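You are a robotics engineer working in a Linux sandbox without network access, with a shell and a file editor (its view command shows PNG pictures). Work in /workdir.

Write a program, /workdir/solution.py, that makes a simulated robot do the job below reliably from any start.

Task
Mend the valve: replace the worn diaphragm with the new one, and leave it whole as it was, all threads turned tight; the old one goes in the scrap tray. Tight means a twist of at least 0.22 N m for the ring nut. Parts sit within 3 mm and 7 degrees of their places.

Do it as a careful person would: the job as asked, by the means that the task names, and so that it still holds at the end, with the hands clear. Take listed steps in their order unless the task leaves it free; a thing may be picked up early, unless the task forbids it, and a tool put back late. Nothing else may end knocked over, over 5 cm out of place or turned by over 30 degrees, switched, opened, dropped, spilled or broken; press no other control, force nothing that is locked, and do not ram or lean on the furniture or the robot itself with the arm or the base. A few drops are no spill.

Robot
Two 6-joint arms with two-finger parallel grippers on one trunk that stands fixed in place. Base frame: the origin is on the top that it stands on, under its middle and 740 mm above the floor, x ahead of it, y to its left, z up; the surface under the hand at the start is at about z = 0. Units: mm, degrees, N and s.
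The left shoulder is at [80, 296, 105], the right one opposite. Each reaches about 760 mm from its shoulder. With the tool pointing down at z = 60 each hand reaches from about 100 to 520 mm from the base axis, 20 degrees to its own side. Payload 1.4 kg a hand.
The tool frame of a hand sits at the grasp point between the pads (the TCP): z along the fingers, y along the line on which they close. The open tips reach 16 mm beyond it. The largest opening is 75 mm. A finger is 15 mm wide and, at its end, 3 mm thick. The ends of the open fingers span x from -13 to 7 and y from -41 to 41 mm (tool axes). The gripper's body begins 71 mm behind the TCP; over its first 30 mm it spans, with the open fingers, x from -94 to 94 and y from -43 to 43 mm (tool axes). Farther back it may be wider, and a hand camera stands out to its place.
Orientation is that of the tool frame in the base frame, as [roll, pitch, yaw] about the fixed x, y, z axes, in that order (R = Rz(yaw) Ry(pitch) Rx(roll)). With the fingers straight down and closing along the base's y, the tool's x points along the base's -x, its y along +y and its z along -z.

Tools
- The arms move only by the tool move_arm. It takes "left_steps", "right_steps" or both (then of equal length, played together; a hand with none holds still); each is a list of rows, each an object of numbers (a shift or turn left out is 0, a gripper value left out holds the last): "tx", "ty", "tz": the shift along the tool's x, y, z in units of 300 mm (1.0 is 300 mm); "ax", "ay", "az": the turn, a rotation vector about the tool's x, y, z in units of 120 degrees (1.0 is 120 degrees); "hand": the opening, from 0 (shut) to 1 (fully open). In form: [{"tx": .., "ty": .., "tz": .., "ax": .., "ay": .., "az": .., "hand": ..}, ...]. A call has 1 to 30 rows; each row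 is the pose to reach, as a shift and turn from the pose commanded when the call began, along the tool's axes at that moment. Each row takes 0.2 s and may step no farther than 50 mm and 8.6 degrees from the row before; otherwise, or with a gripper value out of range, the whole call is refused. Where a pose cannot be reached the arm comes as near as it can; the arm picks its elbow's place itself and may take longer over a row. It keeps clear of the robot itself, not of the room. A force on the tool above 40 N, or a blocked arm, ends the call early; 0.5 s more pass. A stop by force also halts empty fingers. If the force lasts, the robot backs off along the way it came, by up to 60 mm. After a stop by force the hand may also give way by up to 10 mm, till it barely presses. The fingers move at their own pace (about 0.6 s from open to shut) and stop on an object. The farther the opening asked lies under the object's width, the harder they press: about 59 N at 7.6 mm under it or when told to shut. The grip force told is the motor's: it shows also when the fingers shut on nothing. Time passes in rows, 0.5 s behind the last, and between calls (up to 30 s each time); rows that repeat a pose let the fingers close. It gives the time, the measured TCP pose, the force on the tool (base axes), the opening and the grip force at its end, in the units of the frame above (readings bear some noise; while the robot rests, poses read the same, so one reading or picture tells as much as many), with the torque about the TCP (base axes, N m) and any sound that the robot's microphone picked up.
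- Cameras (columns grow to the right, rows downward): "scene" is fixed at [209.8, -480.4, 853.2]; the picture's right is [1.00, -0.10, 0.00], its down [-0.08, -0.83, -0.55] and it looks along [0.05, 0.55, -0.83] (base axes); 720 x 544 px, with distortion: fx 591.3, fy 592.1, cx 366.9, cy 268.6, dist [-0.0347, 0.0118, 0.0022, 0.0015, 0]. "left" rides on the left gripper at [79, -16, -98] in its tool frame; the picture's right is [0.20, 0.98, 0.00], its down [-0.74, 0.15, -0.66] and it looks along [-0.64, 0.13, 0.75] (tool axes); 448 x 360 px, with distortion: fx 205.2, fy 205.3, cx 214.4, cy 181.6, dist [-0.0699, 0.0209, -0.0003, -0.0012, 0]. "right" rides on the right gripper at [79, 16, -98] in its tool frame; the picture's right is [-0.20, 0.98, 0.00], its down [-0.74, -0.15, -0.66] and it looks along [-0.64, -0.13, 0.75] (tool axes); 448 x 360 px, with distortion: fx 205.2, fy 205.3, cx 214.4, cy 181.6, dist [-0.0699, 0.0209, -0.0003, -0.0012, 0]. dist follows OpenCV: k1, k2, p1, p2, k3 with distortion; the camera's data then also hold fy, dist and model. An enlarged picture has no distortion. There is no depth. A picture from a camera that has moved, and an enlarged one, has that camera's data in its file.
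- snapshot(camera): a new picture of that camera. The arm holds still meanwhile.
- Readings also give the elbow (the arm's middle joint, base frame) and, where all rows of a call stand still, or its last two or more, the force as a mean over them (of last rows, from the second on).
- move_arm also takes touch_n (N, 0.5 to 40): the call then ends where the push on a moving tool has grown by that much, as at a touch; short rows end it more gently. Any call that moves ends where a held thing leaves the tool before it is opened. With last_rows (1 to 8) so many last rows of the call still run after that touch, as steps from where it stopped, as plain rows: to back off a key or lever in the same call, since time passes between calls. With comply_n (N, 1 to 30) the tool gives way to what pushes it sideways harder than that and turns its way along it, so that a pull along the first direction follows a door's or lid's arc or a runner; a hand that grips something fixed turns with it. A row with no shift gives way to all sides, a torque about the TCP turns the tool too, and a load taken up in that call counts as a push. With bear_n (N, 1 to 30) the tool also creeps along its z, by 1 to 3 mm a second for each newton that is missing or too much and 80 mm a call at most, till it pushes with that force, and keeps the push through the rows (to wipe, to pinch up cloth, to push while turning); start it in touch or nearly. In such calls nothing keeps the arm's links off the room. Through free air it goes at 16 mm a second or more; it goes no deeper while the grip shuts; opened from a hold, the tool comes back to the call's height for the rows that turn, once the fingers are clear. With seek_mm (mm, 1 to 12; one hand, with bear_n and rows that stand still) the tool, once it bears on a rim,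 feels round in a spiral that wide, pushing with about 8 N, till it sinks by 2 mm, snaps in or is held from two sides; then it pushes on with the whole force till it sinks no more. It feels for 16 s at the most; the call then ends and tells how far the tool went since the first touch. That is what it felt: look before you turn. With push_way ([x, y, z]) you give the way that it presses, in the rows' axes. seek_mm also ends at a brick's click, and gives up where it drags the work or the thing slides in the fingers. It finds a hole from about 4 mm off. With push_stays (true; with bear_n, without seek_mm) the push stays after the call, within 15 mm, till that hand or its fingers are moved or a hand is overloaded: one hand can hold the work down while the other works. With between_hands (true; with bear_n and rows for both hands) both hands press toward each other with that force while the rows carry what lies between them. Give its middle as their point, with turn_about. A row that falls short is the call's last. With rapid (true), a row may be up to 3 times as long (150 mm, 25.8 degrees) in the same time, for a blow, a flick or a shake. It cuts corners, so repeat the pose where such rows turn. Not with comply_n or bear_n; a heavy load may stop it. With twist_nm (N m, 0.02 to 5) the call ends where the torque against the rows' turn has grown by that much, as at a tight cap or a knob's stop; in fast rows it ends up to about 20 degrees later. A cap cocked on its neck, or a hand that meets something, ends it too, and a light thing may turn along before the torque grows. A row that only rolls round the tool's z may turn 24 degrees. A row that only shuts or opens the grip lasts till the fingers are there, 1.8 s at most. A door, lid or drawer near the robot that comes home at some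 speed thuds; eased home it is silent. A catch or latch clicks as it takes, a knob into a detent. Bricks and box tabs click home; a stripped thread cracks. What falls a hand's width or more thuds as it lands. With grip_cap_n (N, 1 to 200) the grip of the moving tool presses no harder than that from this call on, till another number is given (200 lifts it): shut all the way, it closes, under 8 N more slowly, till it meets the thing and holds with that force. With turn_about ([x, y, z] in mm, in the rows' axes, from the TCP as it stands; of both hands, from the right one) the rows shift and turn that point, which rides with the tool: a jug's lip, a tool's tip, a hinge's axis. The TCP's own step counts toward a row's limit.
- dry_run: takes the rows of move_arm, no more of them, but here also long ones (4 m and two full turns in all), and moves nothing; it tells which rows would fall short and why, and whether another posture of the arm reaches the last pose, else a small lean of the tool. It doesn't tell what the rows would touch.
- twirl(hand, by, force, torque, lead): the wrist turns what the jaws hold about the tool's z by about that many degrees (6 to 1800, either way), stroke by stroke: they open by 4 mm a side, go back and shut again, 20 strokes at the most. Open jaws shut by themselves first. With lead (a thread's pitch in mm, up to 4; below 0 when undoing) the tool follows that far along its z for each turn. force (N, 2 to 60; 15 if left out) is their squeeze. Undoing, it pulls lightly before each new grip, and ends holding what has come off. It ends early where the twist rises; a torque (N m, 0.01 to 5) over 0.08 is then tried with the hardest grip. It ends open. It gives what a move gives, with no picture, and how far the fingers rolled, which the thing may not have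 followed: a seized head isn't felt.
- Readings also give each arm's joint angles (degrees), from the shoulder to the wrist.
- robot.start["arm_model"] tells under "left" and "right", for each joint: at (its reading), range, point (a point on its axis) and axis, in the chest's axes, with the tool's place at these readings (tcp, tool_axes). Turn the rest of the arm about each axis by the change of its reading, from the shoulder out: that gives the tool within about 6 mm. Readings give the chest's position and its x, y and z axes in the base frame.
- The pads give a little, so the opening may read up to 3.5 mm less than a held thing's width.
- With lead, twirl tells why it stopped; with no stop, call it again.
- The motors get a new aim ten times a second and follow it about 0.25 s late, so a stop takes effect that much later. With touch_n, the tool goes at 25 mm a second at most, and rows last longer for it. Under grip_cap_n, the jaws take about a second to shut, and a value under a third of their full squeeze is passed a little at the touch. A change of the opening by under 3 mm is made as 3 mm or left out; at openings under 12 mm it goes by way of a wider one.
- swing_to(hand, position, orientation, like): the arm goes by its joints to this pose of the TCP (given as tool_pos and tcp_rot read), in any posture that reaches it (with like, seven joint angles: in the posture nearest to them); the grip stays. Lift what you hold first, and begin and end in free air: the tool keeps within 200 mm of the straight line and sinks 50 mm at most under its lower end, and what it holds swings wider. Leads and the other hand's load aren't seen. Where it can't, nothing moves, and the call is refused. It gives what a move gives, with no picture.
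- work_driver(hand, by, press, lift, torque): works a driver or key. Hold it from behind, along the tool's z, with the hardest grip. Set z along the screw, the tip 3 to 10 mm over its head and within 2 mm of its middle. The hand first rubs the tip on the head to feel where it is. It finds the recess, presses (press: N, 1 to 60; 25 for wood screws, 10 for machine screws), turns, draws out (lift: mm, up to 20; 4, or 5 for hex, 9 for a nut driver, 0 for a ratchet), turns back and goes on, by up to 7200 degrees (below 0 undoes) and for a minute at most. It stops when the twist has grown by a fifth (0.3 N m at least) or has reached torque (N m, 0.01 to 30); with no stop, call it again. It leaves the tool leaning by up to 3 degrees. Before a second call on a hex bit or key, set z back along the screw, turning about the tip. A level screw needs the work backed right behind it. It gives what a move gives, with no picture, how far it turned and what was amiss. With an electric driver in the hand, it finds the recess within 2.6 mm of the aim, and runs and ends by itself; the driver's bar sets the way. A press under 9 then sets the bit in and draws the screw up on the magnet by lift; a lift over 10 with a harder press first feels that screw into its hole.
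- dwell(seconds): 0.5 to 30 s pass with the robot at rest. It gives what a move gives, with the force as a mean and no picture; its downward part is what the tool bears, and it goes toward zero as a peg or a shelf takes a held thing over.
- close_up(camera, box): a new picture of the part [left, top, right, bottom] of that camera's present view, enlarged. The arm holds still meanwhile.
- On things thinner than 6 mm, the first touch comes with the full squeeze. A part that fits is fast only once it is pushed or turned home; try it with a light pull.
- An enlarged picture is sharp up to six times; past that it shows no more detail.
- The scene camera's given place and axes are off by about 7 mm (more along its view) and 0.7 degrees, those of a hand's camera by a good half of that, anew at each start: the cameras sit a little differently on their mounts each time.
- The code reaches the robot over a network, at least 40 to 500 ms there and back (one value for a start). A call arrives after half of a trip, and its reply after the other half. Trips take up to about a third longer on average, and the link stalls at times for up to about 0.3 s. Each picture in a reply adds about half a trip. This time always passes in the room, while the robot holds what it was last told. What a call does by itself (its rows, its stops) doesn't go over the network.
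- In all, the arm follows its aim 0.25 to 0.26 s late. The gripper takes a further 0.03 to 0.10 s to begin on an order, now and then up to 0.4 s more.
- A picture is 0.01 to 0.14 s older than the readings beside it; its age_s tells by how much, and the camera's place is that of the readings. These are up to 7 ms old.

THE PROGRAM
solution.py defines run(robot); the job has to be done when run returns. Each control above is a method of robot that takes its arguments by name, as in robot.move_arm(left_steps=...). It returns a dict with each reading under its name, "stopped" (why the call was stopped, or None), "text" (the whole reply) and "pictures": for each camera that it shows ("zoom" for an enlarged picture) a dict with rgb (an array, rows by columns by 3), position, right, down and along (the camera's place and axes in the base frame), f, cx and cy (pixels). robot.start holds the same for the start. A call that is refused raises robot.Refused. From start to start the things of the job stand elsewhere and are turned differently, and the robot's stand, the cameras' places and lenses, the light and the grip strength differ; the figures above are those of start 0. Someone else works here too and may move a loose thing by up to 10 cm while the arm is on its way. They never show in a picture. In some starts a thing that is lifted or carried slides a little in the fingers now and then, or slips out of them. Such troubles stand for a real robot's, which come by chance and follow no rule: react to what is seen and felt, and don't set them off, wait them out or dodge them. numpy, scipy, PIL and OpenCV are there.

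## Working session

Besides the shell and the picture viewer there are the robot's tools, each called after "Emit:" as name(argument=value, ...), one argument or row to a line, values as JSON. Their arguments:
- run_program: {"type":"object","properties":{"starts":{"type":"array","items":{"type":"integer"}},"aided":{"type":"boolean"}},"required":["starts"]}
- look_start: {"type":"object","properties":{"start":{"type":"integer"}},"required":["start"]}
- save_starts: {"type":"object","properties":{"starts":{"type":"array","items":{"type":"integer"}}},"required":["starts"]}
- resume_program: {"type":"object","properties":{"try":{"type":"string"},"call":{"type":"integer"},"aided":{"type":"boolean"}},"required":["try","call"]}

Start 0 reads:
time: 0.0
left_tool_pos: [384.6, 221.6, 139.4]
left_tcp_rot: [-180.0, -1.8, 179.9]
left_ft_force: [-0.7, 0.6, 0.4]
left_torque: [0.05, 0.02, 0.01]
left_gripper_width: 74.9
left_finger_force: 0.1
left_joint angles: [11.8, 25.6, 0.0, 70.1, 86.0, 89.6, 11.8]
left_elbow: [191.2, 272.2, 343.0]
right_tool_pos: [397.9, -294.9, 119.4]
right_tcp_rot: [179.6, -1.6, -180.0]
right_ft_force: [0.1, 0.8, -0.4]
right_torque: [0.03, -0.02, -0.02]
right_gripper_width: 74.9
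right_finger_force: 0.0
right_joint angles: [0.5, 26.2, 0.0, 73.8, 81.6, 89.5, 0.5]
right_elbow: [197.2, -299.0, 342.0]
chest position: [-0.0, 0.1, 104.9]
chest axes: [[1.0, 0.0, 0.0], [0.0, 1.0, 0.0], [0.0, 0.0, 1.0]]
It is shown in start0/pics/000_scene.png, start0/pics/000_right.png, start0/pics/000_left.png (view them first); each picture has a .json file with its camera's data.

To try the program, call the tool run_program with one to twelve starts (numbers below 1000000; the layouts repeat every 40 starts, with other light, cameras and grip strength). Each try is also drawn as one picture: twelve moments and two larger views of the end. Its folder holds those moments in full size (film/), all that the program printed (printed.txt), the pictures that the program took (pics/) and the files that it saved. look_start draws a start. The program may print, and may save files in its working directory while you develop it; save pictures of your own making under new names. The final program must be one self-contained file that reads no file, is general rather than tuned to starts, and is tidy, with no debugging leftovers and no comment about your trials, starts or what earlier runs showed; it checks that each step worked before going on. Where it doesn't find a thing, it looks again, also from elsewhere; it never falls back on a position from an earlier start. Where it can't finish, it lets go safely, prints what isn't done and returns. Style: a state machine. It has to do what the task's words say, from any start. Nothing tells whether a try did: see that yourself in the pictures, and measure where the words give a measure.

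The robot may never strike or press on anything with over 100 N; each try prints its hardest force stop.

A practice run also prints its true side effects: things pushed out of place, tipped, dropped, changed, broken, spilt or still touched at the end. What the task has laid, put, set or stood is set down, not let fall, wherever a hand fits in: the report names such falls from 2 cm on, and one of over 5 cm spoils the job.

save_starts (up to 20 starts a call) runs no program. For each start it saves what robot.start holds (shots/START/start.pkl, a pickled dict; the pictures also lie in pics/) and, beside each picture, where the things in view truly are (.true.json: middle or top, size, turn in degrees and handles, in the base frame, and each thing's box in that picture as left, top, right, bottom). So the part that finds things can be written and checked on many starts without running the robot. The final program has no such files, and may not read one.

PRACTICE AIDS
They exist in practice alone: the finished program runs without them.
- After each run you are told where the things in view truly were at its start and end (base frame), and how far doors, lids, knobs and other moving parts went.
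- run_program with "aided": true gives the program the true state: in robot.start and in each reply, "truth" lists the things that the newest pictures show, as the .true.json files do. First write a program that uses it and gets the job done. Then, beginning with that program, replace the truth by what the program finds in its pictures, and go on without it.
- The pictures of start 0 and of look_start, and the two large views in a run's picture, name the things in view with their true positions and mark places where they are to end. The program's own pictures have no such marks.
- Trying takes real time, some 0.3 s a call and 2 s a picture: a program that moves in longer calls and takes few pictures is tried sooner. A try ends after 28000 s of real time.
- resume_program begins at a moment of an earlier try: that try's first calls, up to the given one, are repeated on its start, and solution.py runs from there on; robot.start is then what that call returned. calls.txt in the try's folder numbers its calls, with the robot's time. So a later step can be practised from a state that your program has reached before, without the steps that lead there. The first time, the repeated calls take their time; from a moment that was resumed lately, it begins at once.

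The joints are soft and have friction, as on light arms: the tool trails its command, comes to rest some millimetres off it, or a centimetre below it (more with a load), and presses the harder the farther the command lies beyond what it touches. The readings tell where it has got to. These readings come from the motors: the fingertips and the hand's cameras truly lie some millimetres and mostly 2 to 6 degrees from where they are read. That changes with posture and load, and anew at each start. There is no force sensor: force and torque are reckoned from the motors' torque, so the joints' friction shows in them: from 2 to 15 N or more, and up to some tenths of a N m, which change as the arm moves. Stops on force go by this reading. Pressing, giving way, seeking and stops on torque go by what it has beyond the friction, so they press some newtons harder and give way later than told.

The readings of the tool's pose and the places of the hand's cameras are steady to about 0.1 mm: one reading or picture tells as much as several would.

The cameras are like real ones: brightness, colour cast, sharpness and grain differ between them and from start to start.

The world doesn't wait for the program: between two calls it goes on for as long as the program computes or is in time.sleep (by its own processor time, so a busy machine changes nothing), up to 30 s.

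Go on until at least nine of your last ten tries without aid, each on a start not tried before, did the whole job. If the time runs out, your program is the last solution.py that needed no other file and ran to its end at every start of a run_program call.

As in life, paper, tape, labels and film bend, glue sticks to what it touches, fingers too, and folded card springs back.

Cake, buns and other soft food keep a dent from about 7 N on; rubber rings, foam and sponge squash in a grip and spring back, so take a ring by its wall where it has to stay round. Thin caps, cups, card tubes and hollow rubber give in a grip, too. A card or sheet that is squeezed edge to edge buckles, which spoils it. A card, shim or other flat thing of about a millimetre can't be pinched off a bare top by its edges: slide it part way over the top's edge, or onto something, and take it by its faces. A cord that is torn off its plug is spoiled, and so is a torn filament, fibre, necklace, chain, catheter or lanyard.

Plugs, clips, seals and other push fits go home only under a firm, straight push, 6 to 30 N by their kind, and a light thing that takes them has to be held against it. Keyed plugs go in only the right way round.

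```bash
cd /workdir; ls -laR . | head -50; cat start0/pics/*.json; nproc; free -g; python3 -c "import cv2, scipy, numpy; print(cv2.__version__, scipy.__version__, numpy.__version__)"
```

```text
.:
total 16
drwxr-xr-x  4 agent agent 4096 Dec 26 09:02 .
drwxr-xr-x 22 root  root  4096 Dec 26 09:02 ..
drwxr-xr-x  2 agent agent 4096 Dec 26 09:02 pics
drwxr-xr-x  3 agent agent 4096 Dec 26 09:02 start0

./pics:
total 8
drwxr-xr-x 2 agent agent 4096 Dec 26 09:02 .
drwxr-xr-x 4 agent agent 4096 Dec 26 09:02 ..

./start0:
total 12
drwxr-xr-x 3 agent agent 4096 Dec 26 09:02 .
drwxr-xr-x 4 agent agent 4096 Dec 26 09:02 ..
drwxr-xr-x 2 agent agent 4096 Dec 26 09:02 pics

./start0/pics:
total 820
drwxr-xr-x 2 agent agent   4096 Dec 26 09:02 .
drwxr-xr-x 3 agent agent   4096 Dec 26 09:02 ..
-rw-r--r-- 1 agent agent    273 Jan  1  1970 000_left.json
-rw-r--r-- 1 agent agent 197136 Jan  1  1970 000_left.png
-rw-r--r-- 1 agent agent    275 Jan  1  1970 000_right.json
-rw-r--r-- 1 agent agent 186147 Jan  1  1970 000_right.png
-rw-r--r-- 1 agent agent    273 Jan  1  1970 000_scene.json
-rw-r--r-- 1 agent agent 428302 Jan  1  1970 000_scene.png
{"position": [308.5, 205.2, 239.5], "right": [-0.202, 0.9794, 0.0055], "down": [0.758, 0.1527, 0.6341], "along": [0.6202, 0.1322, -0.7732], "f": 205.2, "cx": 214.4, "cy": 181.6, "fy": 205.3, "dist": [-0.0699, 0.0209, -0.0003, -0.0012, 0], "model": "radial", "age_s": 0.019}{"position": [322.2, -279.0, 219.5], "right": [0.2025, 0.9793, 0.002], "down": [0.7557, -0.1576, 0.6357], "along": [0.6227, -0.1273, -0.772], "f": 205.2, "cx": 214.4, "cy": 181.6, "fy": 205.3, "dist": [-0.0699, 0.0209, -0.0003, -0.0012, 0], "model": "radial", "age_s": 0.041}{"position": [209.8, -480.4, 853.2], "right": [0.9953, -0.0964, 0.0], "down": [-0.0803, -0.8292, -0.5532], "along":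 [0.0533, 0.5506, -0.833], "f": 591.3, "cx": 366.9, "cy": 268.6, "fy": 592.1, "dist": [-0.0347, 0.0118, 0.0022, 0.0015, 0], "model": "radial", "age_s": 0.081}2
               total        used        free      shared  buff/cache   available
Mem:               3           0           3           0           0           3
Swap:              0           0           0
4.12.0 1.16.1 2.3.5
```

View /workdir/start0/pics/000_scene.png

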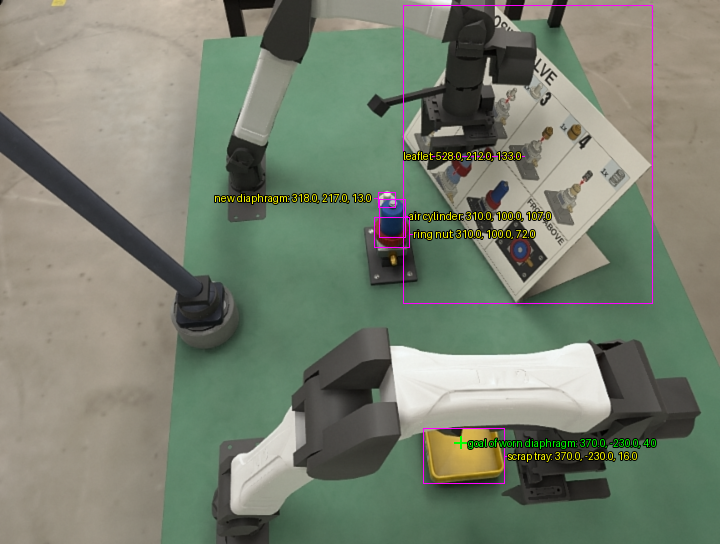

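View /workdir/start0/pics/000_right.png

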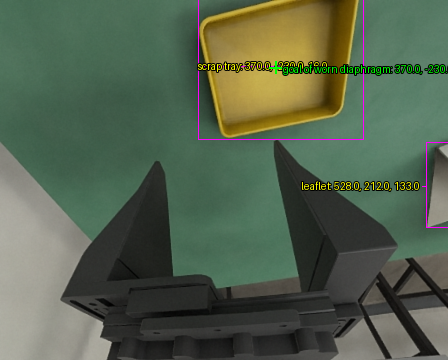

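View /workdir/start0/pics/000_left.png

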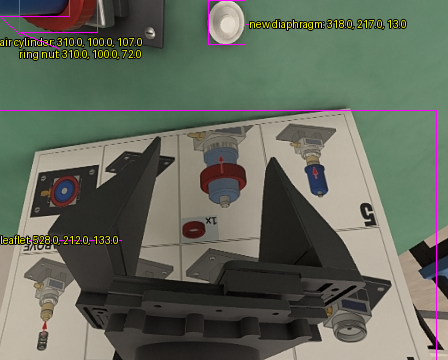

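Emit:
save_starts(
  starts=[0,1,2,3,4,5,6,7,8,9,10,11,12,13,14,15,16,17,18,19],
)

```text
shots/0: start.pkl, pics/000_scene.true.json, pics/000_right.true.json, pics/000_left.true.json
shots/1: start.pkl, pics/000_scene.true.json, pics/000_right.true.json, pics/000_left.true.json
shots/2: start.pkl, pics/000_scene.true.json, pics/000_right.true.json, pics/000_left.true.json
shots/3: start.pkl, pics/000_scene.true.json, pics/000_right.true.json, pics/000_left.true.json
shots/4: start.pkl, pics/000_scene.true.json, pics/000_right.true.json, pics/000_left.true.json
shots/5: start.pkl, pics/000_scene.true.json, pics/000_right.true.json, pics/000_left.true.json
shots/6: start.pkl, pics/000_scene.true.json, pics/000_right.true.json, pics/000_left.true.json
shots/7: start.pkl, pics/000_scene.true.json, pics/000_right.true.json, pics/000_left.true.json
shots/8: start.pkl, pics/000_scene.true.json, pics/000_right.true.json, pics/000_left.true.json
shots/9: start.pkl, pics/000_scene.true.json, pics/000_right.true.json, pics/000_left.true.json
shots/10: start.pkl, pics/000_scene.true.json, pics/000_right.true.json, pics/000_left.true.json
shots/11: start.pkl, pics/000_scene.true.json, pics/000_right.true.json, pics/000_left.true.json
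shots/12: start.pkl, pics/000_scene.true.json, pics/000_right.true.json, pics/000_left.true.json
shots/13: start.pkl, pics/000_scene.true.json, pics/000_right.true.json, pics/000_left.true.json
shots/14: start.pkl, pics/000_scene.true.json, pics/000_right.true.json, pics/000_left.true.json
shots/15: start.pkl, pics/000_scene.true.json, pics/000_right.true.json, pics/000_left.true.json
shots/16: start.pkl, pics/000_scene.true.json, pics/000_right.true.json, pics/000_left.true.json
shots/17: start.pkl, pics/000_scene.true.json, pics/000_right.true.json, pics/000_left.true.json
shots/18: start.pkl, pics/000_scene.true.json, pics/000_right.true.json, pics/000_left.true.json
shots/19: start.pkl, pics/000_scene.true.json, pics/000_right.true.json, pics/000_left.true.json
```

Emit:
save_starts(
  starts=[20,21,22,23,24,25,26,27,28,29,30,31,32,33,34,35,36,37,38,39],
)

```text
shots/20: start.pkl, pics/000_scene.true.json, pics/000_right.true.json, pics/000_left.true.json
shots/21: start.pkl, pics/000_scene.true.json, pics/000_right.true.json, pics/000_left.true.json
shots/22: start.pkl, pics/000_scene.true.json, pics/000_right.true.json, pics/000_left.true.json
shots/23: start.pkl, pics/000_scene.true.json, pics/000_right.true.json, pics/000_left.true.json
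shots/24: start.pkl, pics/000_scene.true.json, pics/000_right.true.json, pics/000_left.true.json
shots/25: start.pkl, pics/000_scene.true.json, pics/000_right.true.json, pics/000_left.true.json
shots/26: start.pkl, pics/000_scene.true.json, pics/000_right.true.json, pics/000_left.true.json
shots/27: start.pkl, pics/000_scene.true.json, pics/000_right.true.json, pics/000_left.true.json
shots/28: start.pkl, pics/000_scene.true.json, pics/000_right.true.json, pics/000_left.true.json
shots/29: start.pkl, pics/000_scene.true.json, pics/000_right.true.json, pics/000_left.true.json
shots/30: start.pkl, pics/000_scene.true.json, pics/000_right.true.json, pics/000_left.true.json
shots/31: start.pkl, pics/000_scene.true.json, pics/000_right.true.json, pics/000_left.true.json
shots/32: start.pkl, pics/000_scene.true.json, pics/000_right.true.json, pics/000_left.true.json
shots/33: start.pkl, pics/000_scene.true.json, pics/000_right.true.json, pics/000_left.true.json
shots/34: start.pkl, pics/000_scene.true.json, pics/000_right.true.json, pics/000_left.true.json
shots/35: start.pkl, pics/000_scene.true.json, pics/000_right.true.json, pics/000_left.true.json
shots/36: start.pkl, pics/000_scene.true.json, pics/000_right.true.json, pics/000_left.true.json
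shots/37: start.pkl, pics/000_scene.true.json, pics/000_right.true.json, pics/000_left.true.json
shots/38: start.pkl, pics/000_scene.true.json, pics/000_right.true.json, pics/000_left.true.json
shots/39: start.pkl, pics/000_scene.true.json, pics/000_right.true.json, pics/000_left.true.json
```

```bash
cd /workdir; ls shots/0 shots/0/pics; cat shots/0/pics/*.true.json; python3 -c "
import pickle
s=pickle.load(open('shots/0/start.pkl','rb'))
for k,v in s.items():
    if k=='pictures':
        for c,p in v.items(): print(c,{a:(b if a!='rgb' else b.shape) for a,b in p.items()})
    else: print(k,repr(v))
"
```

```text
shots/0:
pics
start.pkl

shots/0/pics:
000_left.json
000_left.png
000_left.true.json
000_right.json
000_right.png
000_right.true.json
000_scene.json
000_scene.png
000_scene.true.json
{"time_s": 0.0, "things": [{"name": "new diaphragm", "centre": [318.0, 217.0, 13.0], "size": [34.0, 34.0, 26.0], "yaw": -49.0, "tilt": 0, "foot_top_z": [0.0, 26.0], "box": [208, 0, 245, 44]}, {"name": "air cylinder", "centre": [310.0, 100.0, 107.0], "size": [44.0, 44.0, 74.0], "yaw": -90.0, "tilt": 0, "foot_top_z": [70.0, 144.0], "box": [-26, -10, 69, 16]}, {"name": "ring nut", "centre": [310.0, 100.0, 72.0], "size": [54.0, 54.0, 18.0], "yaw": -90.0, "tilt": 0, "foot_top_z": [63.0, 81.0], "box": [19, -8, 97, 32]}, {"name": "scrap tray", "top": [370.0, -230.0, 4.0], "size": [112.0, 92.0], "yaw": -90.0}, {"name": "scrap tray", "centre": [370.0, -230.0, 16.0], "size": [120.0, 100.0, 32.0], "yaw": -90.0, "tilt": 0, "foot_top_z": [0.0, 32.0]}, {"name": "leaflet", "centre": [528.0, 212.0, 133.0], "size": [420.0, 193.0, 265.0], "yaw": -71.0, "tilt": 0, "foot_top_z": [0.0, 265.0], "box": [-16, 110, 436, 372]}]}{"time_s": 0.0, "things": [{"name": "new diaphragm", "centre": [318.0, 217.0,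 13.0], "size": [34.0, 34.0, 26.0], "yaw": -49.0, "tilt": 0, "foot_top_z": [0.0, 26.0]}, {"name": "air cylinder", "centre": [310.0, 100.0, 107.0], "size": [44.0, 44.0, 74.0], "yaw": -90.0, "tilt": 0, "foot_top_z": [70.0, 144.0]}, {"name": "ring nut", "centre": [310.0, 100.0, 72.0], "size": [54.0, 54.0, 18.0], "yaw": -90.0, "tilt": 0, "foot_top_z": [63.0, 81.0]}, {"name": "scrap tray", "top": [370.0, -230.0, 4.0], "size": [112.0, 92.0], "yaw": -90.0}, {"name": "scrap tray", "centre": [370.0, -230.0, 16.0], "size": [120.0, 100.0, 32.0], "yaw": -90.0, "tilt": 0, "foot_top_z": [0.0, 32.0], "box": [198, -9, 363, 139]}, {"name": "leaflet", "centre": [528.0, 212.0, 133.0], "size": [420.0, 193.0, 265.0], "yaw": -71.0, "tilt": 0, "foot_top_z": [0.0, 265.0], "box": [426, 142, 449, 227]}]}{"time_s": 0.0, "things": [{"name": "new diaphragm", "centre": [318.0, 217.0, 13.0], "size": [34.0, 34.0, 26.0], "yaw": -49.0, "tilt": 0, "foot_top_z": [0.0, 26.0], "box": [378, 192, 395, 207]}, {"name": "air cylinder", "centre": [310.0, 100.0, 107.0], "size": [44.0, 44.0, 74.0], "yaw": -90.0, "tilt": 0, "foot_top_z": [70.0, 144.0], "box": [379, 199, 405, 237]}, {"name": "ring nut", "centre": [310.0, 100.0, 72.0], "size": [54.0, 54.0, 18.0], "yaw": -90.0, "tilt": 0, "foot_top_z": [63.0, 81.0], "box": [374, 217, 409, 247]}, {"name": "scrap tray", "top": [370.0, -230.0, 4.0], "size": [112.0, 92.0], "yaw": -90.0}, {"name": "scrap tray", "centre": [370.0, -230.0, 16.0], "size": [120.0, 100.0, 32.0], "yaw": -90.0, "tilt": 0, "foot_top_z": [0.0, 32.0], "box": [423, 428, 504, 483]}, {"name": "leaflet", "centre": [528.0, 212.0, 133.0], "size": [420.0, 193.0, 265.0], "yaw": -71.0, "tilt": 0, "foot_top_z": [0.0, 265.0], "box": [403, 5, 652, 303]}]}stopped None
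text 'time: 0.0\nleft_tool_pos: [384.6, 221.6, 139.4]\nleft_tcp_rot: [-180.0, -1.8, 179.9]\nleft_ft_force: [-0.7, 0.6, 0.4]\nleft_torque: [0.05, 0.02, 0.01]\nleft_gripper_width: 74.9\nleft_finger_force: 0.1\nleft_joint angles: [11.8, 25.6, 0.0, 70.1, 86.0, 89.6, 11.8]\nleft_elbow: [191.2, 272.2, 343.0]\nright_tool_pos: [397.9, -294.9, 119.4]\nright_tcp_rot: [179.6, -1.6, -180.0]\nright_ft_force: [0.1, 0.8, -0.4]\nright_torque: [0.03, -0.02, -0.02]\nright_gripper_width: 74.9\nright_finger_force: 0.0\nright_joint angles: [0.5, 26.2, 0.0, 73.8, 81.6, 89.5, 0.5]\nright_elbow: [197.2, -299.0, 342.0]\nchest position: [-0.0, 0.1, 104.9]\nchest axes: [[1.0, 0.0, 0.0], [0.0, 1.0, 0.0], [0.0, 0.0, 1.0]]'
time 0.0
left_tool_pos [384.6, 221.6, 139.4]
left_tcp_rot [-180.0, -1.8, 179.9]
left_ft_force [-0.7, 0.6, 0.4]
left_torque [0.05, 0.02, 0.01]
left_gripper_width 74.9
left_finger_force 0.1
left_joint angles [11.8, 25.6, 0.0, 70.1, 86.0, 89.6, 11.8]
left_elbow [191.2, 272.2, 343.0]
right_tool_pos [397.9, -294.9, 119.4]
right_tcp_rot [179.6, -1.6, -180.0]
right_ft_force [0.1, 0.8, -0.4]
right_torque [0.03, -0.02, -0.02]
right_gripper_width 74.9
right_finger_force 0.0
right_joint angles [0.5, 26.2, 0.0, 73.8, 81.6, 89.5, 0.5]
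right_elbow [197.2, -299.0, 342.0]
chest position [-0.0, 0.1, 104.9]
chest axes [[1.0, 0.0, 0.0], [0.0, 1.0, 0.0], [0.0, 0.0, 1.0]]
scene {'position': array([ 209.8, -480.4,  853.2]), 'right': array([ 0.9953, -0.0964,  0.    ]), 'down': array([-0.0803, -0.8292, -0.5532]), 'along': array([ 0.0533,  0.5506, -0.833 ]), 'f': 591.3, 'cx': 366.9, 'cy': 268.6, 'fy': 592.1, 'dist': array([-0.0347,  0.0118,  0.0022,  0.0015,  0.    ]), 'model': 'radial', 'age_s': 0.081, 'rgb': (544, 720, 3)}
right {'position': array([ 322.2, -279. ,  219.5]), 'right': array([0.2025, 0.9793, 0.002 ]), 'down': array([ 0.7557, -0.1576,  0.6357]), 'along': array([ 0.6227, -0.1273, -0.772 ]), 'f': 205.2, 'cx': 214.4, 'cy': 181.6, 'fy': 205.3, 'dist': array([-0.0699,  0.0209, -0.0003, -0.0012,  0.    ]), 'model': 'radial', 'age_s': 0.041, 'rgb': (360, 448, 3)}
left {'position': array([308.5, 205.2, 239.5]), 'right': array([-0.202 ,  0.9794,  0.0055]), 'down': array([0.758 , 0.1527, 0.6341]), 'along': array([ 0.6202,  0.1322, -0.7732]), 'f': 205.2, 'cx': 214.4, 'cy': 181.6, 'fy': 205.3, 'dist': array([-0.0699,  0.0209, -0.0003, -0.0012,  0.    ]), 'model': 'radial', 'age_s': 0.019, 'rgb': (360, 448, 3)}
arm_model {'left': {'at': [11.84, 25.65, 0.0, 70.1, 85.98, 89.6, 11.78], 'range': [[-148.0, 173.0], [-88.0, 118.0], [0.0, 0.0], [2.0, 175.0], [-88.0, 88.0], [2.0, 178.0], [-118.0, 118.0]], 'point': [[60.0, 300.0, -40.9], [79.6, 295.9, 0.0], [79.6, 295.9, 0.0], [191.4, 272.4, 238.0], [435.9, 221.2, 273.2], [472.3, 213.6, 198.0], [432.6, 221.6, 164.0]], 'axis': [[0.0, 0.0, -1.0], [0.2052, 0.9787, 0.0], [0.0, 0.0, 0.0], [0.2052, 0.9787, 0.0], [0.2052, 0.9787, 0.0], [0.9783, -0.2051, -0.0301], [0.0309, 0.0006, 0.9995]], 'slides': [False, False, False, False, False, False, False], 'tcp': [384.6, 221.6, 34.4],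 'tool_axes': [[-0.9995, 0.0009, 0.0309], [0.0009, 1.0, -0.0006], [-0.0309, -0.0006, -0.9995]]}, 'right': {'at': [0.53, 26.23, 0.0, 73.79, 81.56, 89.55, 0.53], 'range': [[-148.0, 173.0], [-88.0, 118.0], [0.0, 0.0], [2.0, 175.0], [-88.0, 88.0], [2.0, 178.0], [-118.0, 118.0]], 'point': [[60.0, -300.0, -40.9], [80.0, -299.8, 0.0], [80.0, -299.8, 0.0], [196.7, -298.7, 236.9], [448.4, -296.4, 253.3], [485.8, -296.0, 178.3], [445.3, -296.1, 144.1]], 'axis': [[0.0, 0.0, 1.0], [-0.0093, 1.0, 0.0], [0.0, 0.0, 0.0], [-0.0093, 1.0, 0.0], [-0.0093, 1.0, 0.0], [-0.9996, -0.0093, 0.0276], [-0.0277, 0.0077, -0.9996]], 'slides': [False, False, False, False, False, False, False], 'tcp': [397.7, -295.1, 14.3], 'tool_axes': [[-0.9996, -0.0001, 0.0277], [0.0001, 1.0, 0.0077], [-0.0277, 0.0077, -0.9996]]}}
```

```bash
cd /workdir; python3 -c "
import json,pickle
for i in range(40):
    t=json.load(open(f'shots/{i}/pics/000_scene.true.json'))['things']
    s=pickle.load(open(f'shots/{i}/start.pkl','rb'))
    print(i, ' | '.join(f\"{x['name'][:10]} {x.get('centre')} {x['size']} {x['yaw']}\".replace('.0','') for x in t if 'centre' in x))
    print('     ', s['left_tool_pos'], s['right_tool_pos'], s['pictures']['scene']['position'])
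"
```

```text
0 new diaphr [318, 217, 13] [34, 34, 26] -49 | air cylind [310, 100, 107] [44, 44, 74] -90 | ring nut [310, 100, 72] [54, 54, 18] -90 | scrap tray [370, -230, 16] [120, 100, 32] -90 | leaflet [528, 212, 133] [420, 193, 265] -71
      [384.6, 221.6, 139.4] [397.9, -294.9, 119.4] [ 209.8 -480.4  853.2]
1 new diaphr [240, -72, 13] [34, 34, 26] -49 | air cylind [310, 100, 107] [44, 44, 74] -90 | ring nut [310, 100, 72] [54, 54, 18] -90 | scrap tray [309, -184, 16] [120, 100, 32] -15 | leaflet [638, -16, 133] [420, 193, 265] -103
      [396.3, 295.8, 113.1] [397.0, -295.2, 119.1] [ -95.4 -283.1  846.2]
2 new diaphr [424, -264, 13] [34, 34, 26] 122 | air cylind [310, -150, 107] [44, 44, 74] -90 | ring nut [310, -150, 72] [54, 54, 18] -90 | scrap tray [370, -480, 16] [120, 100, 32] -90 | leaflet [617, -185, 133] [420, 193, 265] -86
      [396.8, 295.3, 112.8] [397.4, -295.0, 119.3] [-275.6  499.9  559.1]
3 new diaphr [217, -481, 13] [34, 34, 26] -56 | air cylind [260, -200, 107] [44, 44, 74] -90 | ring nut [260, -200, 72] [54, 54, 18] -90 | scrap tray [303, -357, 16] [120, 100, 32] 147 | leaflet [537, -268, 133] [420, 193, 265] -90
      [397.3, 295.0, 110.0] [304.9, -295.5, 124.1] [-226.3  645.9 1095.4]
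4 new diaphr [372, 75, 13] [34, 34, 26] 92 | air cylind [310, 200, 107] [44, 44, 74] -90 | ring nut [310, 200, 72] [54, 54, 18] -90 | scrap tray [370, -130, 16] [120, 100, 32] -90 | leaflet [568, 63, 133] [420, 193, 265] -91
      [398.3, 295.2, 113.4] [398.7, -295.2, 118.5] [-19.8 914.5 792.8]
5 new diaphr [291, -360, 13] [34, 34, 26] -79 | air cylind [310, -150, 107] [44, 44, 74] -90 | ring nut [310, -150, 72] [54, 54, 18] -90 | leaflet [519, -116, 133] [420, 193, 265] -84 | scrap tray [370, -480, 16] [120, 100, 32] -90
      [396.6, 294.4, 112.4] [396.5, -294.7, 118.9] [-319.   453.1  679.5]
6 new diaphr [173, -31, 13] [34, 34, 26] -64 | air cylind [160, -150, 107] [44, 44, 74] -90 | ring nut [160, -150, 72] [54, 54, 18] -90 | leaflet [448, -116, 133] [420, 193, 265] -102 | scrap tray [220, -480, 16] [120, 100, 32] -90
      [394.4, 296.1, 122.0] [304.6, -295.8, 124.3] [-376.1 1196.4 1092.6]
7 new diaphr [97, 130, 13] [34, 34, 26] 10 | air cylind [310, 200, 107] [44, 44, 74] -90 | ring nut [310, 200, 72] [54, 54, 18] -90 | scrap tray [370, -130, 16] [120, 100, 32] -90 | leaflet [610, 89, 133] [420, 193, 265] -95
      [397.5, 295.1, 113.2] [397.3, -295.6, 119.3] [-267.6 -376.7  863.8]
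8 new diaphr [191, 74, 13] [34, 34, 26] -155 | air cylind [310, 0, 107] [44, 44, 74] -90 | ring nut [310, 0, 72] [54, 54, 18] -90 | scrap tray [248, -173, 16] [120, 100, 32] -171 | leaflet [536, -65, 133] [420, 193, 265] -110
      [394.4, 296.0, 120.9] [306.7, -296.0, 123.7] [-348.7 -340.9  622.3]
9 new diaphr [285, -277, 13] [34, 34, 26] 99 | air cylind [210, -100, 107] [44, 44, 74] -90 | ring nut [210, -100, 72] [54, 54, 18] -90 | scrap tray [270, -430, 16] [120, 100, 32] -90 | leaflet [509, -42, 133] [420, 193, 265] -72
      [397.2, 295.4, 112.7] [397.4, -294.7, 119.3] [-893.3  731.5 1066.3]
10 new diaphr [290, -225, 13] [34, 34, 26] 112 | air cylind [310, -100, 107] [44, 44, 74] -90 | ring nut [310, -100, 72] [54, 54, 18] -90 | scrap tray [370, -430, 16] [120, 100, 32] -90 | leaflet [513, -94, 133] [420, 193, 265] -95
      [396.8, 296.0, 116.1] [397.0, -295.0, 122.1] [  -3.4  -49.6 1081. ]
11 new diaphr [242, 14, 13] [34, 34, 26] 103 | air cylind [310, 100, 107] [44, 44, 74] -90 | ring nut [310, 100, 72] [54, 54, 18] -90 | leaflet [486, 184, 133] [420, 193, 265] -89 | scrap tray [346, -145, 16] [120, 100, 32] -135
      [386.7, 221.0, 124.7] [397.0, -295.3, 119.1] [-129.8 -359.7  863. ]
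12 new diaphr [187, 65, 13] [34, 34, 26] -123 | air cylind [310, 200, 107] [44, 44, 74] -90 | ring nut [310, 200, 72] [54, 54, 18] -90 | leaflet [588, 258, 133] [420, 193, 265] -92 | scrap tray [370, -130, 16] [120, 100, 32] -90
      [396.8, 295.1, 112.8] [396.6, -295.5, 119.4] [-1234.1  1533.1   844.7]
13 new diaphr [190, -147, 13] [34, 34, 26] 153 | air cylind [310, -200, 107] [44, 44, 74] -90 | ring nut [310, -200, 72] [54, 54, 18] -90 | leaflet [543, -218, 133] [420, 193, 265] -70 | scrap tray [255, -334, 16] [120, 100, 32] 151
      [396.0, 295.6, 113.0] [397.4, -296.3, 119.4] [-394.9  416.3  632.3]
14 new diaphr [139, -24, 13] [34, 34, 26] 77 | air cylind [310, 100, 107] [44, 44, 74] -90 | ring nut [310, 100, 72] [54, 54, 18] -90 | leaflet [584, 187, 133] [420, 193, 265] -80 | scrap tray [372, -62, 16] [120, 100, 32] -97
      [397.7, 295.0, 107.3] [395.5, -295.8, 124.7] [-191.5 -507.   779.5]
15 new diaphr [214, -334, 13] [34, 34, 26] 165 | air cylind [260, -200, 107] [44, 44, 74] -90 | ring nut [260, -200, 72] [54, 54, 18] -90 | scrap tray [347, -311, 16] [120, 100, 32] 116 | leaflet [537, -104, 133] [420, 193, 265] -90
      [398.0, 295.8, 119.3] [306.6, -295.7, 124.5] [-480.7  662.4 1507.2]
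16 new diaphr [362, -119, 13] [34, 34, 26] 140 | air cylind [310, 100, 107] [44, 44, 74] -90 | ring nut [310, 100, 72] [54, 54, 18] -90 | leaflet [612, 174, 133] [420, 193, 265] -105 | scrap tray [240, -98, 16] [120, 100, 32] -37
      [396.8, 295.5, 112.3] [397.0, -295.7, 119.5] [ -62.   327.7 1354.9]
17 new diaphr [330, -396, 13] [34, 34, 26] -110 | air cylind [260, -200, 107] [44, 44, 74] -90 | ring nut [260, -200, 72] [54, 54, 18] -90 | scrap tray [320, -530, 16] [120, 100, 32] -90 | leaflet [582, -280, 133] [420, 193, 265] -94
      [397.5, 295.0, 118.2] [304.8, -295.5, 124.2] [-43.9 837.3 972.6]
18 new diaphr [309, -377, 13] [34, 34, 26] 23 | air cylind [260, -200, 107] [44, 44, 74] -90 | ring nut [260, -200, 72] [54, 54, 18] -90 | scrap tray [196, -395, 16] [120, 100, 32] -97 | leaflet [544, -205, 133] [420, 193, 265] -83
      [398.5, 295.6, 125.1] [305.7, -295.8, 124.3] [-444.   682.9  908.5]
19 new diaphr [277, -453, 13] [34, 34, 26] 163 | air cylind [310, -150, 107] [44, 44, 74] -90 | ring nut [310, -150, 72] [54, 54, 18] -90 | scrap tray [393, -253, 16] [120, 100, 32] -109 | leaflet [635, -159, 133] [420, 193, 265] -91
      [396.1, 295.2, 113.3] [397.3, -295.0, 119.2] [-17.6 553.8 734.5]
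20 new diaphr [336, 57, 13] [34, 34, 26] 48 | air cylind [310, 200, 107] [44, 44, 74] -90 | ring nut [310, 200, 72] [54, 54, 18] -90 | scrap tray [370, -130, 16] [120, 100, 32] -90 | leaflet [598, 80, 133] [420, 193, 265] -92
      [396.9, 295.2, 105.4] [398.6, -295.7, 119.3] [-163.  -413.6  717.2]
21 new diaphr [147, -239, 13] [34, 34, 26] 122 | air cylind [210, -100, 107] [44, 44, 74] -90 | ring nut [210, -100, 72] [54, 54, 18] -90 | scrap tray [270, -430, 16] [120, 100, 32] -90 | leaflet [499, -102, 133] [420, 193, 265] -107
      [395.9, 295.6, 117.6] [305.4, -296.0, 124.0] [7.000e-01 5.141e+02 8.355e+02]
22 new diaphr [180, -134, 13] [34, 34, 26] -149 | air cylind [310, 100, 107] [44, 44, 74] -90 | ring nut [310, 100, 72] [54, 54, 18] -90 | scrap tray [336, -95, 16] [120, 100, 32] 88 | leaflet [598, 87, 133] [420, 193, 265] -89
      [393.5, 294.7, 120.2] [395.2, -295.5, 124.4] [-204.5 -434.1  780.6]
23 new diaphr [395, -407, 13] [34, 34, 26] -4 | air cylind [310, -200, 107] [44, 44, 74] -90 | ring nut [310, -200, 72] [54, 54, 18] -90 | leaflet [601, -254, 133] [420, 193, 265] -90 | scrap tray [263, -414, 16] [120, 100, 32] 120
      [396.9, 295.2, 112.8] [397.0, -296.1, 119.2] [ -65.7 -258.6 1377.9]
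24 new diaphr [142, 46, 13] [34, 34, 26] 56 | air cylind [310, 200, 107] [44, 44, 74] -90 | ring nut [310, 200, 72] [54, 54, 18] -90 | leaflet [590, 214, 133] [420, 193, 265] -109 | scrap tray [256, -90, 16] [120, 100, 32] -106
      [397.3, 295.9, 112.8] [396.4, -295.5, 119.5] [ 156.  1308.4  420.8]
25 new diaphr [413, -33, 13] [34, 34, 26] 11 | air cylind [310, 100, 107] [44, 44, 74] -90 | ring nut [310, 100, 72] [54, 54, 18] -90 | scrap tray [246, -177, 16] [120, 100, 32] 49 | leaflet [643, 40, 133] [420, 193, 265] -85
      [395.8, 295.1, 107.5] [398.5, -295.3, 124.8] [-81.  423.8 767.8]
26 new diaphr [219, -188, 13] [34, 34, 26] 29 | air cylind [310, -150, 107] [44, 44, 74] -90 | ring nut [310, -150, 72] [54, 54, 18] -90 | scrap tray [329, -343, 16] [120, 100, 32] 158 | leaflet [540, -222, 133] [420, 193, 265] -96
      [397.7, 295.4, 112.4] [396.6, -295.4, 119.3] [ 15.6 429.4 909.5]
27 new diaphr [365, -350, 13] [34, 34, 26] -71 | air cylind [310, -150, 107] [44, 44, 74] -90 | ring nut [310, -150, 72] [54, 54, 18] -90 | scrap tray [370, -480, 16] [120, 100, 32] -90 | leaflet [649, -178, 133] [420, 193, 265] -84
      [396.5, 294.8, 112.4] [396.7, -296.1, 119.2] [-516.4  511.   908.5]
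28 new diaphr [346, -276, 13] [34, 34, 26] -119 | air cylind [260, -100, 107] [44, 44, 74] -90 | ring nut [260, -100, 72] [54, 54, 18] -90 | leaflet [536, -168, 133] [420, 193, 265] -91 | scrap tray [320, -430, 16] [120, 100, 32] -90
      [396.0, 295.1, 118.0] [394.9, -295.5, 124.8] [  3.  430.9 894.2]
29 new diaphr [218, 84, 13] [34, 34, 26] 136 | air cylind [310, 200, 107] [44, 44, 74] -90 | ring nut [310, 200, 72] [54, 54, 18] -90 | leaflet [593, 240, 133] [420, 193, 265] -108 | scrap tray [214, -72, 16] [120, 100, 32] 0
      [396.0, 295.8, 112.3] [397.3, -295.1, 119.2] [ 278.3 1316.8  375.7]
30 new diaphr [251, 59, 13] [34, 34, 26] 116 | air cylind [310, 200, 107] [44, 44, 74] -90 | ring nut [310, 200, 72] [54, 54, 18] -90 | scrap tray [370, -130, 16] [120, 100, 32] -90 | leaflet [584, 189, 133] [420, 193, 265] -96
      [395.5, 296.1, 112.3] [397.0, -295.1, 119.1] [-57.7 836.1 331. ]
31 new diaphr [206, -68, 13] [34, 34, 26] 0 | air cylind [310, 200, 107] [44, 44, 74] -90 | ring nut [310, 200, 72] [54, 54, 18] -90 | leaflet [594, 269, 133] [420, 193, 265] -73 | scrap tray [203, 49, 16] [120, 100, 32] 27
      [397.2, 295.5, 112.6] [398.2, -294.6, 121.6] [ -78.6  175.3 1362.1]
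32 new diaphr [378, -450, 13] [34, 34, 26] -57 | air cylind [310, -150, 107] [44, 44, 74] -90 | ring nut [310, -150, 72] [54, 54, 18] -90 | scrap tray [362, -316, 16] [120, 100, 32] -14 | leaflet [620, -281, 133] [420, 193, 265] -92
      [398.2, 295.9, 103.1] [395.6, -295.8, 125.1] [ 118.8 -288.2 1033.8]
33 new diaphr [395, 135, 13] [34, 34, 26] -111 | air cylind [310, 100, 107] [44, 44, 74] -90 | ring nut [310, 100, 72] [54, 54, 18] -90 | scrap tray [370, -230, 16] [120, 100, 32] -90 | leaflet [583, 60, 133] [420, 193, 265] -102
      [396.4, 295.0, 109.7] [398.0, -295.4, 119.0] [-102.  -344.5  817.6]
34 new diaphr [291, 38, 13] [34, 34, 26] 53 | air cylind [310, 200, 107] [44, 44, 74] -90 | ring nut [310, 200, 72] [54, 54, 18] -90 | scrap tray [370, -130, 16] [120, 100, 32] -90 | leaflet [632, 111, 133] [420, 193, 265] -93
      [396.7, 295.0, 112.8] [396.8, -294.7, 119.0] [ 94.3 777.1 438.8]
35 new diaphr [107, -97, 13] [34, 34, 26] -74 | air cylind [210, -150, 107] [44, 44, 74] -90 | ring nut [210, -150, 72] [54, 54, 18] -90 | scrap tray [274, -338, 16] [120, 100, 32] -164 | leaflet [516, -103, 133] [420, 193, 265] -83
      [398.0, 295.1, 112.4] [396.5, -295.4, 119.4] [-310.2 -639.   675. ]
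36 new diaphr [207, 91, 13] [34, 34, 26] 122 | air cylind [310, 100, 107] [44, 44, 74] -90 | ring nut [310, 100, 72] [54, 54, 18] -90 | scrap tray [370, -230, 16] [120, 100, 32] -90 | leaflet [490, 128, 133] [420, 193, 265] -86
      [394.1, 295.4, 144.8] [397.1, -295.8, 119.0] [-250.1 -478.5  758.9]
37 new diaphr [213, -82, 13] [34, 34, 26] -139 | air cylind [310, 100, 107] [44, 44, 74] -90 | ring nut [310, 100, 72] [54, 54, 18] -90 | scrap tray [335, -132, 16] [120, 100, 32] 27 | leaflet [618, -14, 133] [420, 193, 265] -104
      [398.1, 295.3, 114.7] [397.7, -295.7, 119.3] [-195.5 -308.7  787.7]
38 new diaphr [370, -80, 13] [34, 34, 26] -55 | air cylind [310, -150, 107] [44, 44, 74] -90 | ring nut [310, -150, 72] [54, 54, 18] -90 | scrap tray [304, -346, 16] [120, 100, 32] 98 | leaflet [570, -126, 133] [420, 193, 265] -79
      [397.1, 294.7, 113.0] [397.5, -295.2, 119.2] [ 228.5 -751.3  687.8]
39 new diaphr [233, 83, 13] [34, 34, 26] -37 | air cylind [310, 200, 107] [44, 44, 74] -90 | ring nut [310, 200, 72] [54, 54, 18] -90 | leaflet [500, 287, 133] [420, 193, 265] -92 | scrap tray [370, -130, 16] [120, 100, 32] -90
      [396.9, 294.9, 110.8] [397.9, -295.6, 118.6] [-702.7 1410.8 1603. ]
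```

```bash
cd /workdir; mkdir -p view; cat > montage.py <<'E'
import sys, cv2, numpy as np
def montage(files, cols, out, scale=1.0, labels=None):
    ims=[cv2.imread(f) if isinstance(f,str) else f for f in files]
    ims=[cv2.resize(i,None,fx=scale,fy=scale,interpolation=cv2.INTER_AREA if scale<1 else cv2.INTER_CUBIC) for i in ims]
    h=max(i.shape[0] for i in ims); w=max(i.shape[1] for i in ims)
    rows=(len(ims)+cols-1)//cols
    M=np.zeros((rows*h,cols*w,3),np.uint8)
    for k,i in enumerate(ims):
        r,c=divmod(k,cols); M[r*h:r*h+i.shape[0],c*w:c*w+i.shape[1]]=i
        lab=labels[k] if labels else (files[k].split('/')[-1] if isinstance(files[k],str) else str(k))
        cv2.putText(M,str(lab),(c*w+3,r*h+14),0,0.5,(0,255,255),1)
    cv2.imwrite(out,M)
if __name__=='__main__':
    montage(sys.argv[4:],int(sys.argv[2]),sys.argv[1],float(sys.argv[3]))
E
python3 -c "
from montage import *
montage([f'shots/{i}/pics/000_scene.png' for i in range(12)],4,'view/m.png',0.66,list(range(12)))
"
```

```text
(no output)
```

View /workdir/view/m.png

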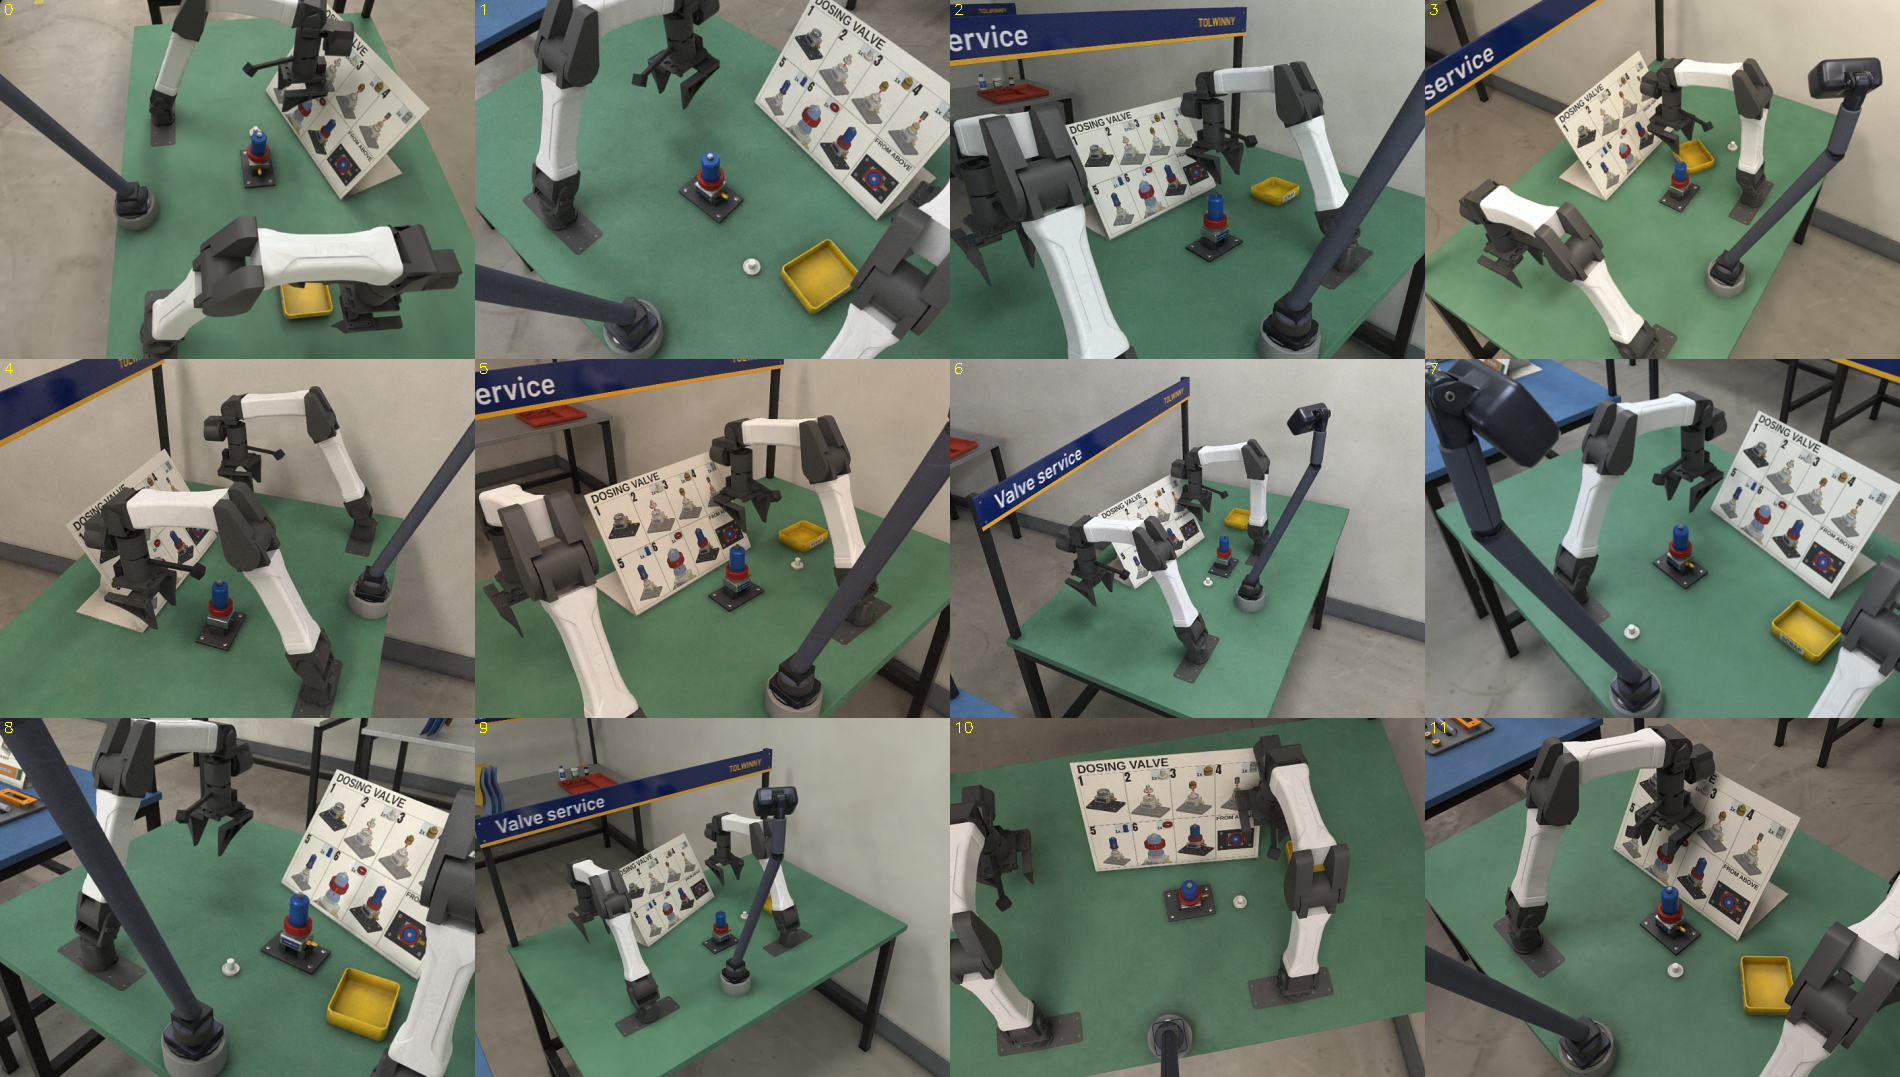

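```bash
cd /workdir; cat > solution.py <<'E'
import numpy as np, cv2
def run(robot):
    boxes=[(160,55,290,160),(230,50,360,160),(300,45,440,160),(175,140,305,240),(240,135,370,240),(310,130,440,240),(310,230,420,320),(380,255,430,300)]
    for i,b in enumerate(boxes):
        r=robot.close_up(camera='scene',box=list(b))
        print(r['text'], {k:(v if k!='rgb' else v.shape) for k,v in r['pictures']['zoom'].items()})
E
```

```text
(no output)
```

Emit:
run_program(
  starts=[10],
  aided=true,
)

```text
start 10: the program ran to its end; ended at 1 s after 8 calls; force stops 0; side effects: none; picture: runs/003_start10/film.png
truly, at the start (base frame, mm): new diaphragm middle [290.0, -225.0, 13.0], turned 112.0 degrees; air cylinder middle [310.0, -100.0, 107.0], turned -90.0 degrees; ring nut middle [310.0, -100.0, 72.0], turned -90.0 degrees; scrap tray top [370.0, -430.0, 4.0], turned -90.0 degrees; scrap tray middle [370.0, -430.0, 16.0], turned -90.0 degrees; leaflet middle [513.0, -94.0, 133.0], turned -95.0 degrees
truly, at the end (base frame, mm): new diaphragm middle [290.0, -225.0, 13.0], turned 112.0 degrees; air cylinder middle [310.0, -100.0, 107.0], turned -90.0 degrees; ring nut middle [310.0, -100.0, 72.0], turned -90.0 degrees; scrap tray top [370.0, -430.0, 4.0], turned -90.0 degrees; scrap tray middle [370.0, -430.0, 16.0], turned -90.0 degrees; leaflet middle [513.0, -94.0, 133.0], turned -95.0 degrees
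5.13 times; it has an f, cx and cy of its own {'position': array([  -3.4,  -49.6, 1081. ]), 'right': array([-0.1768, -0.9842,  0.    ]), 'down': array([-0.9387,  0.1686, -0.3006]), 'along': array([ 0.2959, -0.0532, -0.9537]), 'f': 3504.5, 'cx': 1092.8, 'cy': 1103.9, 'age_s': 0.11, 'rgb': (546, 720, 3)}
4.91 times; it has an f, cx and cy of its own {'position': array([  -3.4,  -49.6, 1081. ]), 'right': array([-0.1768, -0.9842,  0.    ]), 'down': array([-0.9387,  0.1686, -0.3006]), 'along': array([ 0.2959, -0.0532, -0.9537]), 'f': 3354.3, 'cx': 715.5, 'cy': 1079.2, 'age_s': 0.133, 'rgb': (546, 720, 3)}
4.71 times; it has an f, cx and cy of its own {'position': array([  -3.4,  -49.6, 1081. ]), 'right': array([-0.1768, -0.9842,  0.    ]), 'down': array([-0.9387,  0.1686, -0.3006]), 'along': array([ 0.2959, -0.0532, -0.9537]), 'f': 3218.8, 'cx': 345.9, 'cy': 1057.6, 'age_s': 0.133, 'rgb': (546, 720, 3)}
5.42 times; it has an f, cx and cy of its own {'position': array([  -3.4,  -49.6, 1081. ]), 'right': array([-0.1768, -0.9842,  0.    ]), 'down': array([-0.9387,  0.1686, -0.3006]), 'along': array([ 0.2959, -0.0532, -0.9537]), 'f': 3708.4, 'cx': 1051.7, 'cy': 701.3, 'age_s': 0.123, 'rgb': (546, 720, 3)}
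5.18 times; it has an f, cx and cy of its own {'position': array([  -3.4,  -49.6, 1081. ]), 'right': array([-0.1768, -0.9842,  0.    ]), 'down': array([-0.9387,  0.1686, -0.3006]), 'along': array([ 0.2959, -0.0532, -0.9537]), 'f': 3540.7, 'cx': 681.9, 'cy': 694.2, 'age_s': 0.113, 'rgb': (546, 720, 3)}
4.95 times; it has an f, cx and cy of its own {'position': array([  -3.4,  -49.6, 1081. ]), 'right': array([-0.1768, -0.9842,  0.    ]), 'down': array([-0.9387,  0.1686, -0.3006]), 'along': array([ 0.2959, -0.0532, -0.9537]), 'f': 3387.5, 'cx': 320.0, 'cy': 687.8, 'age_s': 0.103, 'rgb': (546, 720, 3)}
6.08 times; it has an f, cx and cy of its own {'position': array([  -3.4,  -49.6, 1081. ]), 'right': array([-0.1768, -0.9842,  0.    ]), 'down': array([-0.9387,  0.1686, -0.3006]), 'along': array([ 0.2959, -0.0532, -0.9537]), 'f': 4153.9, 'cx': 371.6, 'cy': 234.5, 'age_s': 0.102, 'rgb': (546, 720, 3)}
12.17 times; it has an f, cx and cy of its own {'position': array([  -3.4,  -49.6, 1081. ]), 'right': array([-0.1768, -0.9842,  0.    ]), 'down': array([-0.9387,  0.1686, -0.3006]), 'along': array([ 0.2959, -0.0532, -0.9537]), 'f': 8323.2, 'cx': -103.4, 'cy': 165.0, 'age_s': 0.116, 'rgb': (546, 720, 3)}
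```

```bash
cd /workdir; ls -R runs/003_start10; cat runs/003_start10/calls.txt; python3 montage.py view/m.png 3 0.9 $(ls runs/003_start10/pics/*zoom*.png | head -6);  python3 montage.py view/m2.png 2 1 $(ls runs/003_start10/pics/*zoom*.png | tail -2)
```

```text
runs/003_start10:
calls.txt
film
film.png
pics
printed.txt
solution.py

runs/003_start10/film:
00_0s.png
01_0s.png
02_0s.png
03_0s.png
04_0s.png
05_0s.png
06_1s.png
07_1s.png
08_1s.png
09_1s.png
10_1s.png
11_1s.png

runs/003_start10/pics:
000_left.json
000_left.png
000_right.json
000_right.png
000_scene.json
000_scene.png
001_zoom.json
001_zoom.png
002_zoom.json
002_zoom.png
003_zoom.json
003_zoom.png
004_zoom.json
004_zoom.png
005_zoom.json
005_zoom.png
006_zoom.json
006_zoom.png
007_zoom.json
007_zoom.png
008_zoom.json
008_zoom.png
1 0.1 s close_up
2 0.1 s close_up
3 0.2 s close_up
4 0.3 s close_up
5 0.4 s close_up
6 0.5 s close_up
7 0.6 s close_up
8 0.7 s close_up
```

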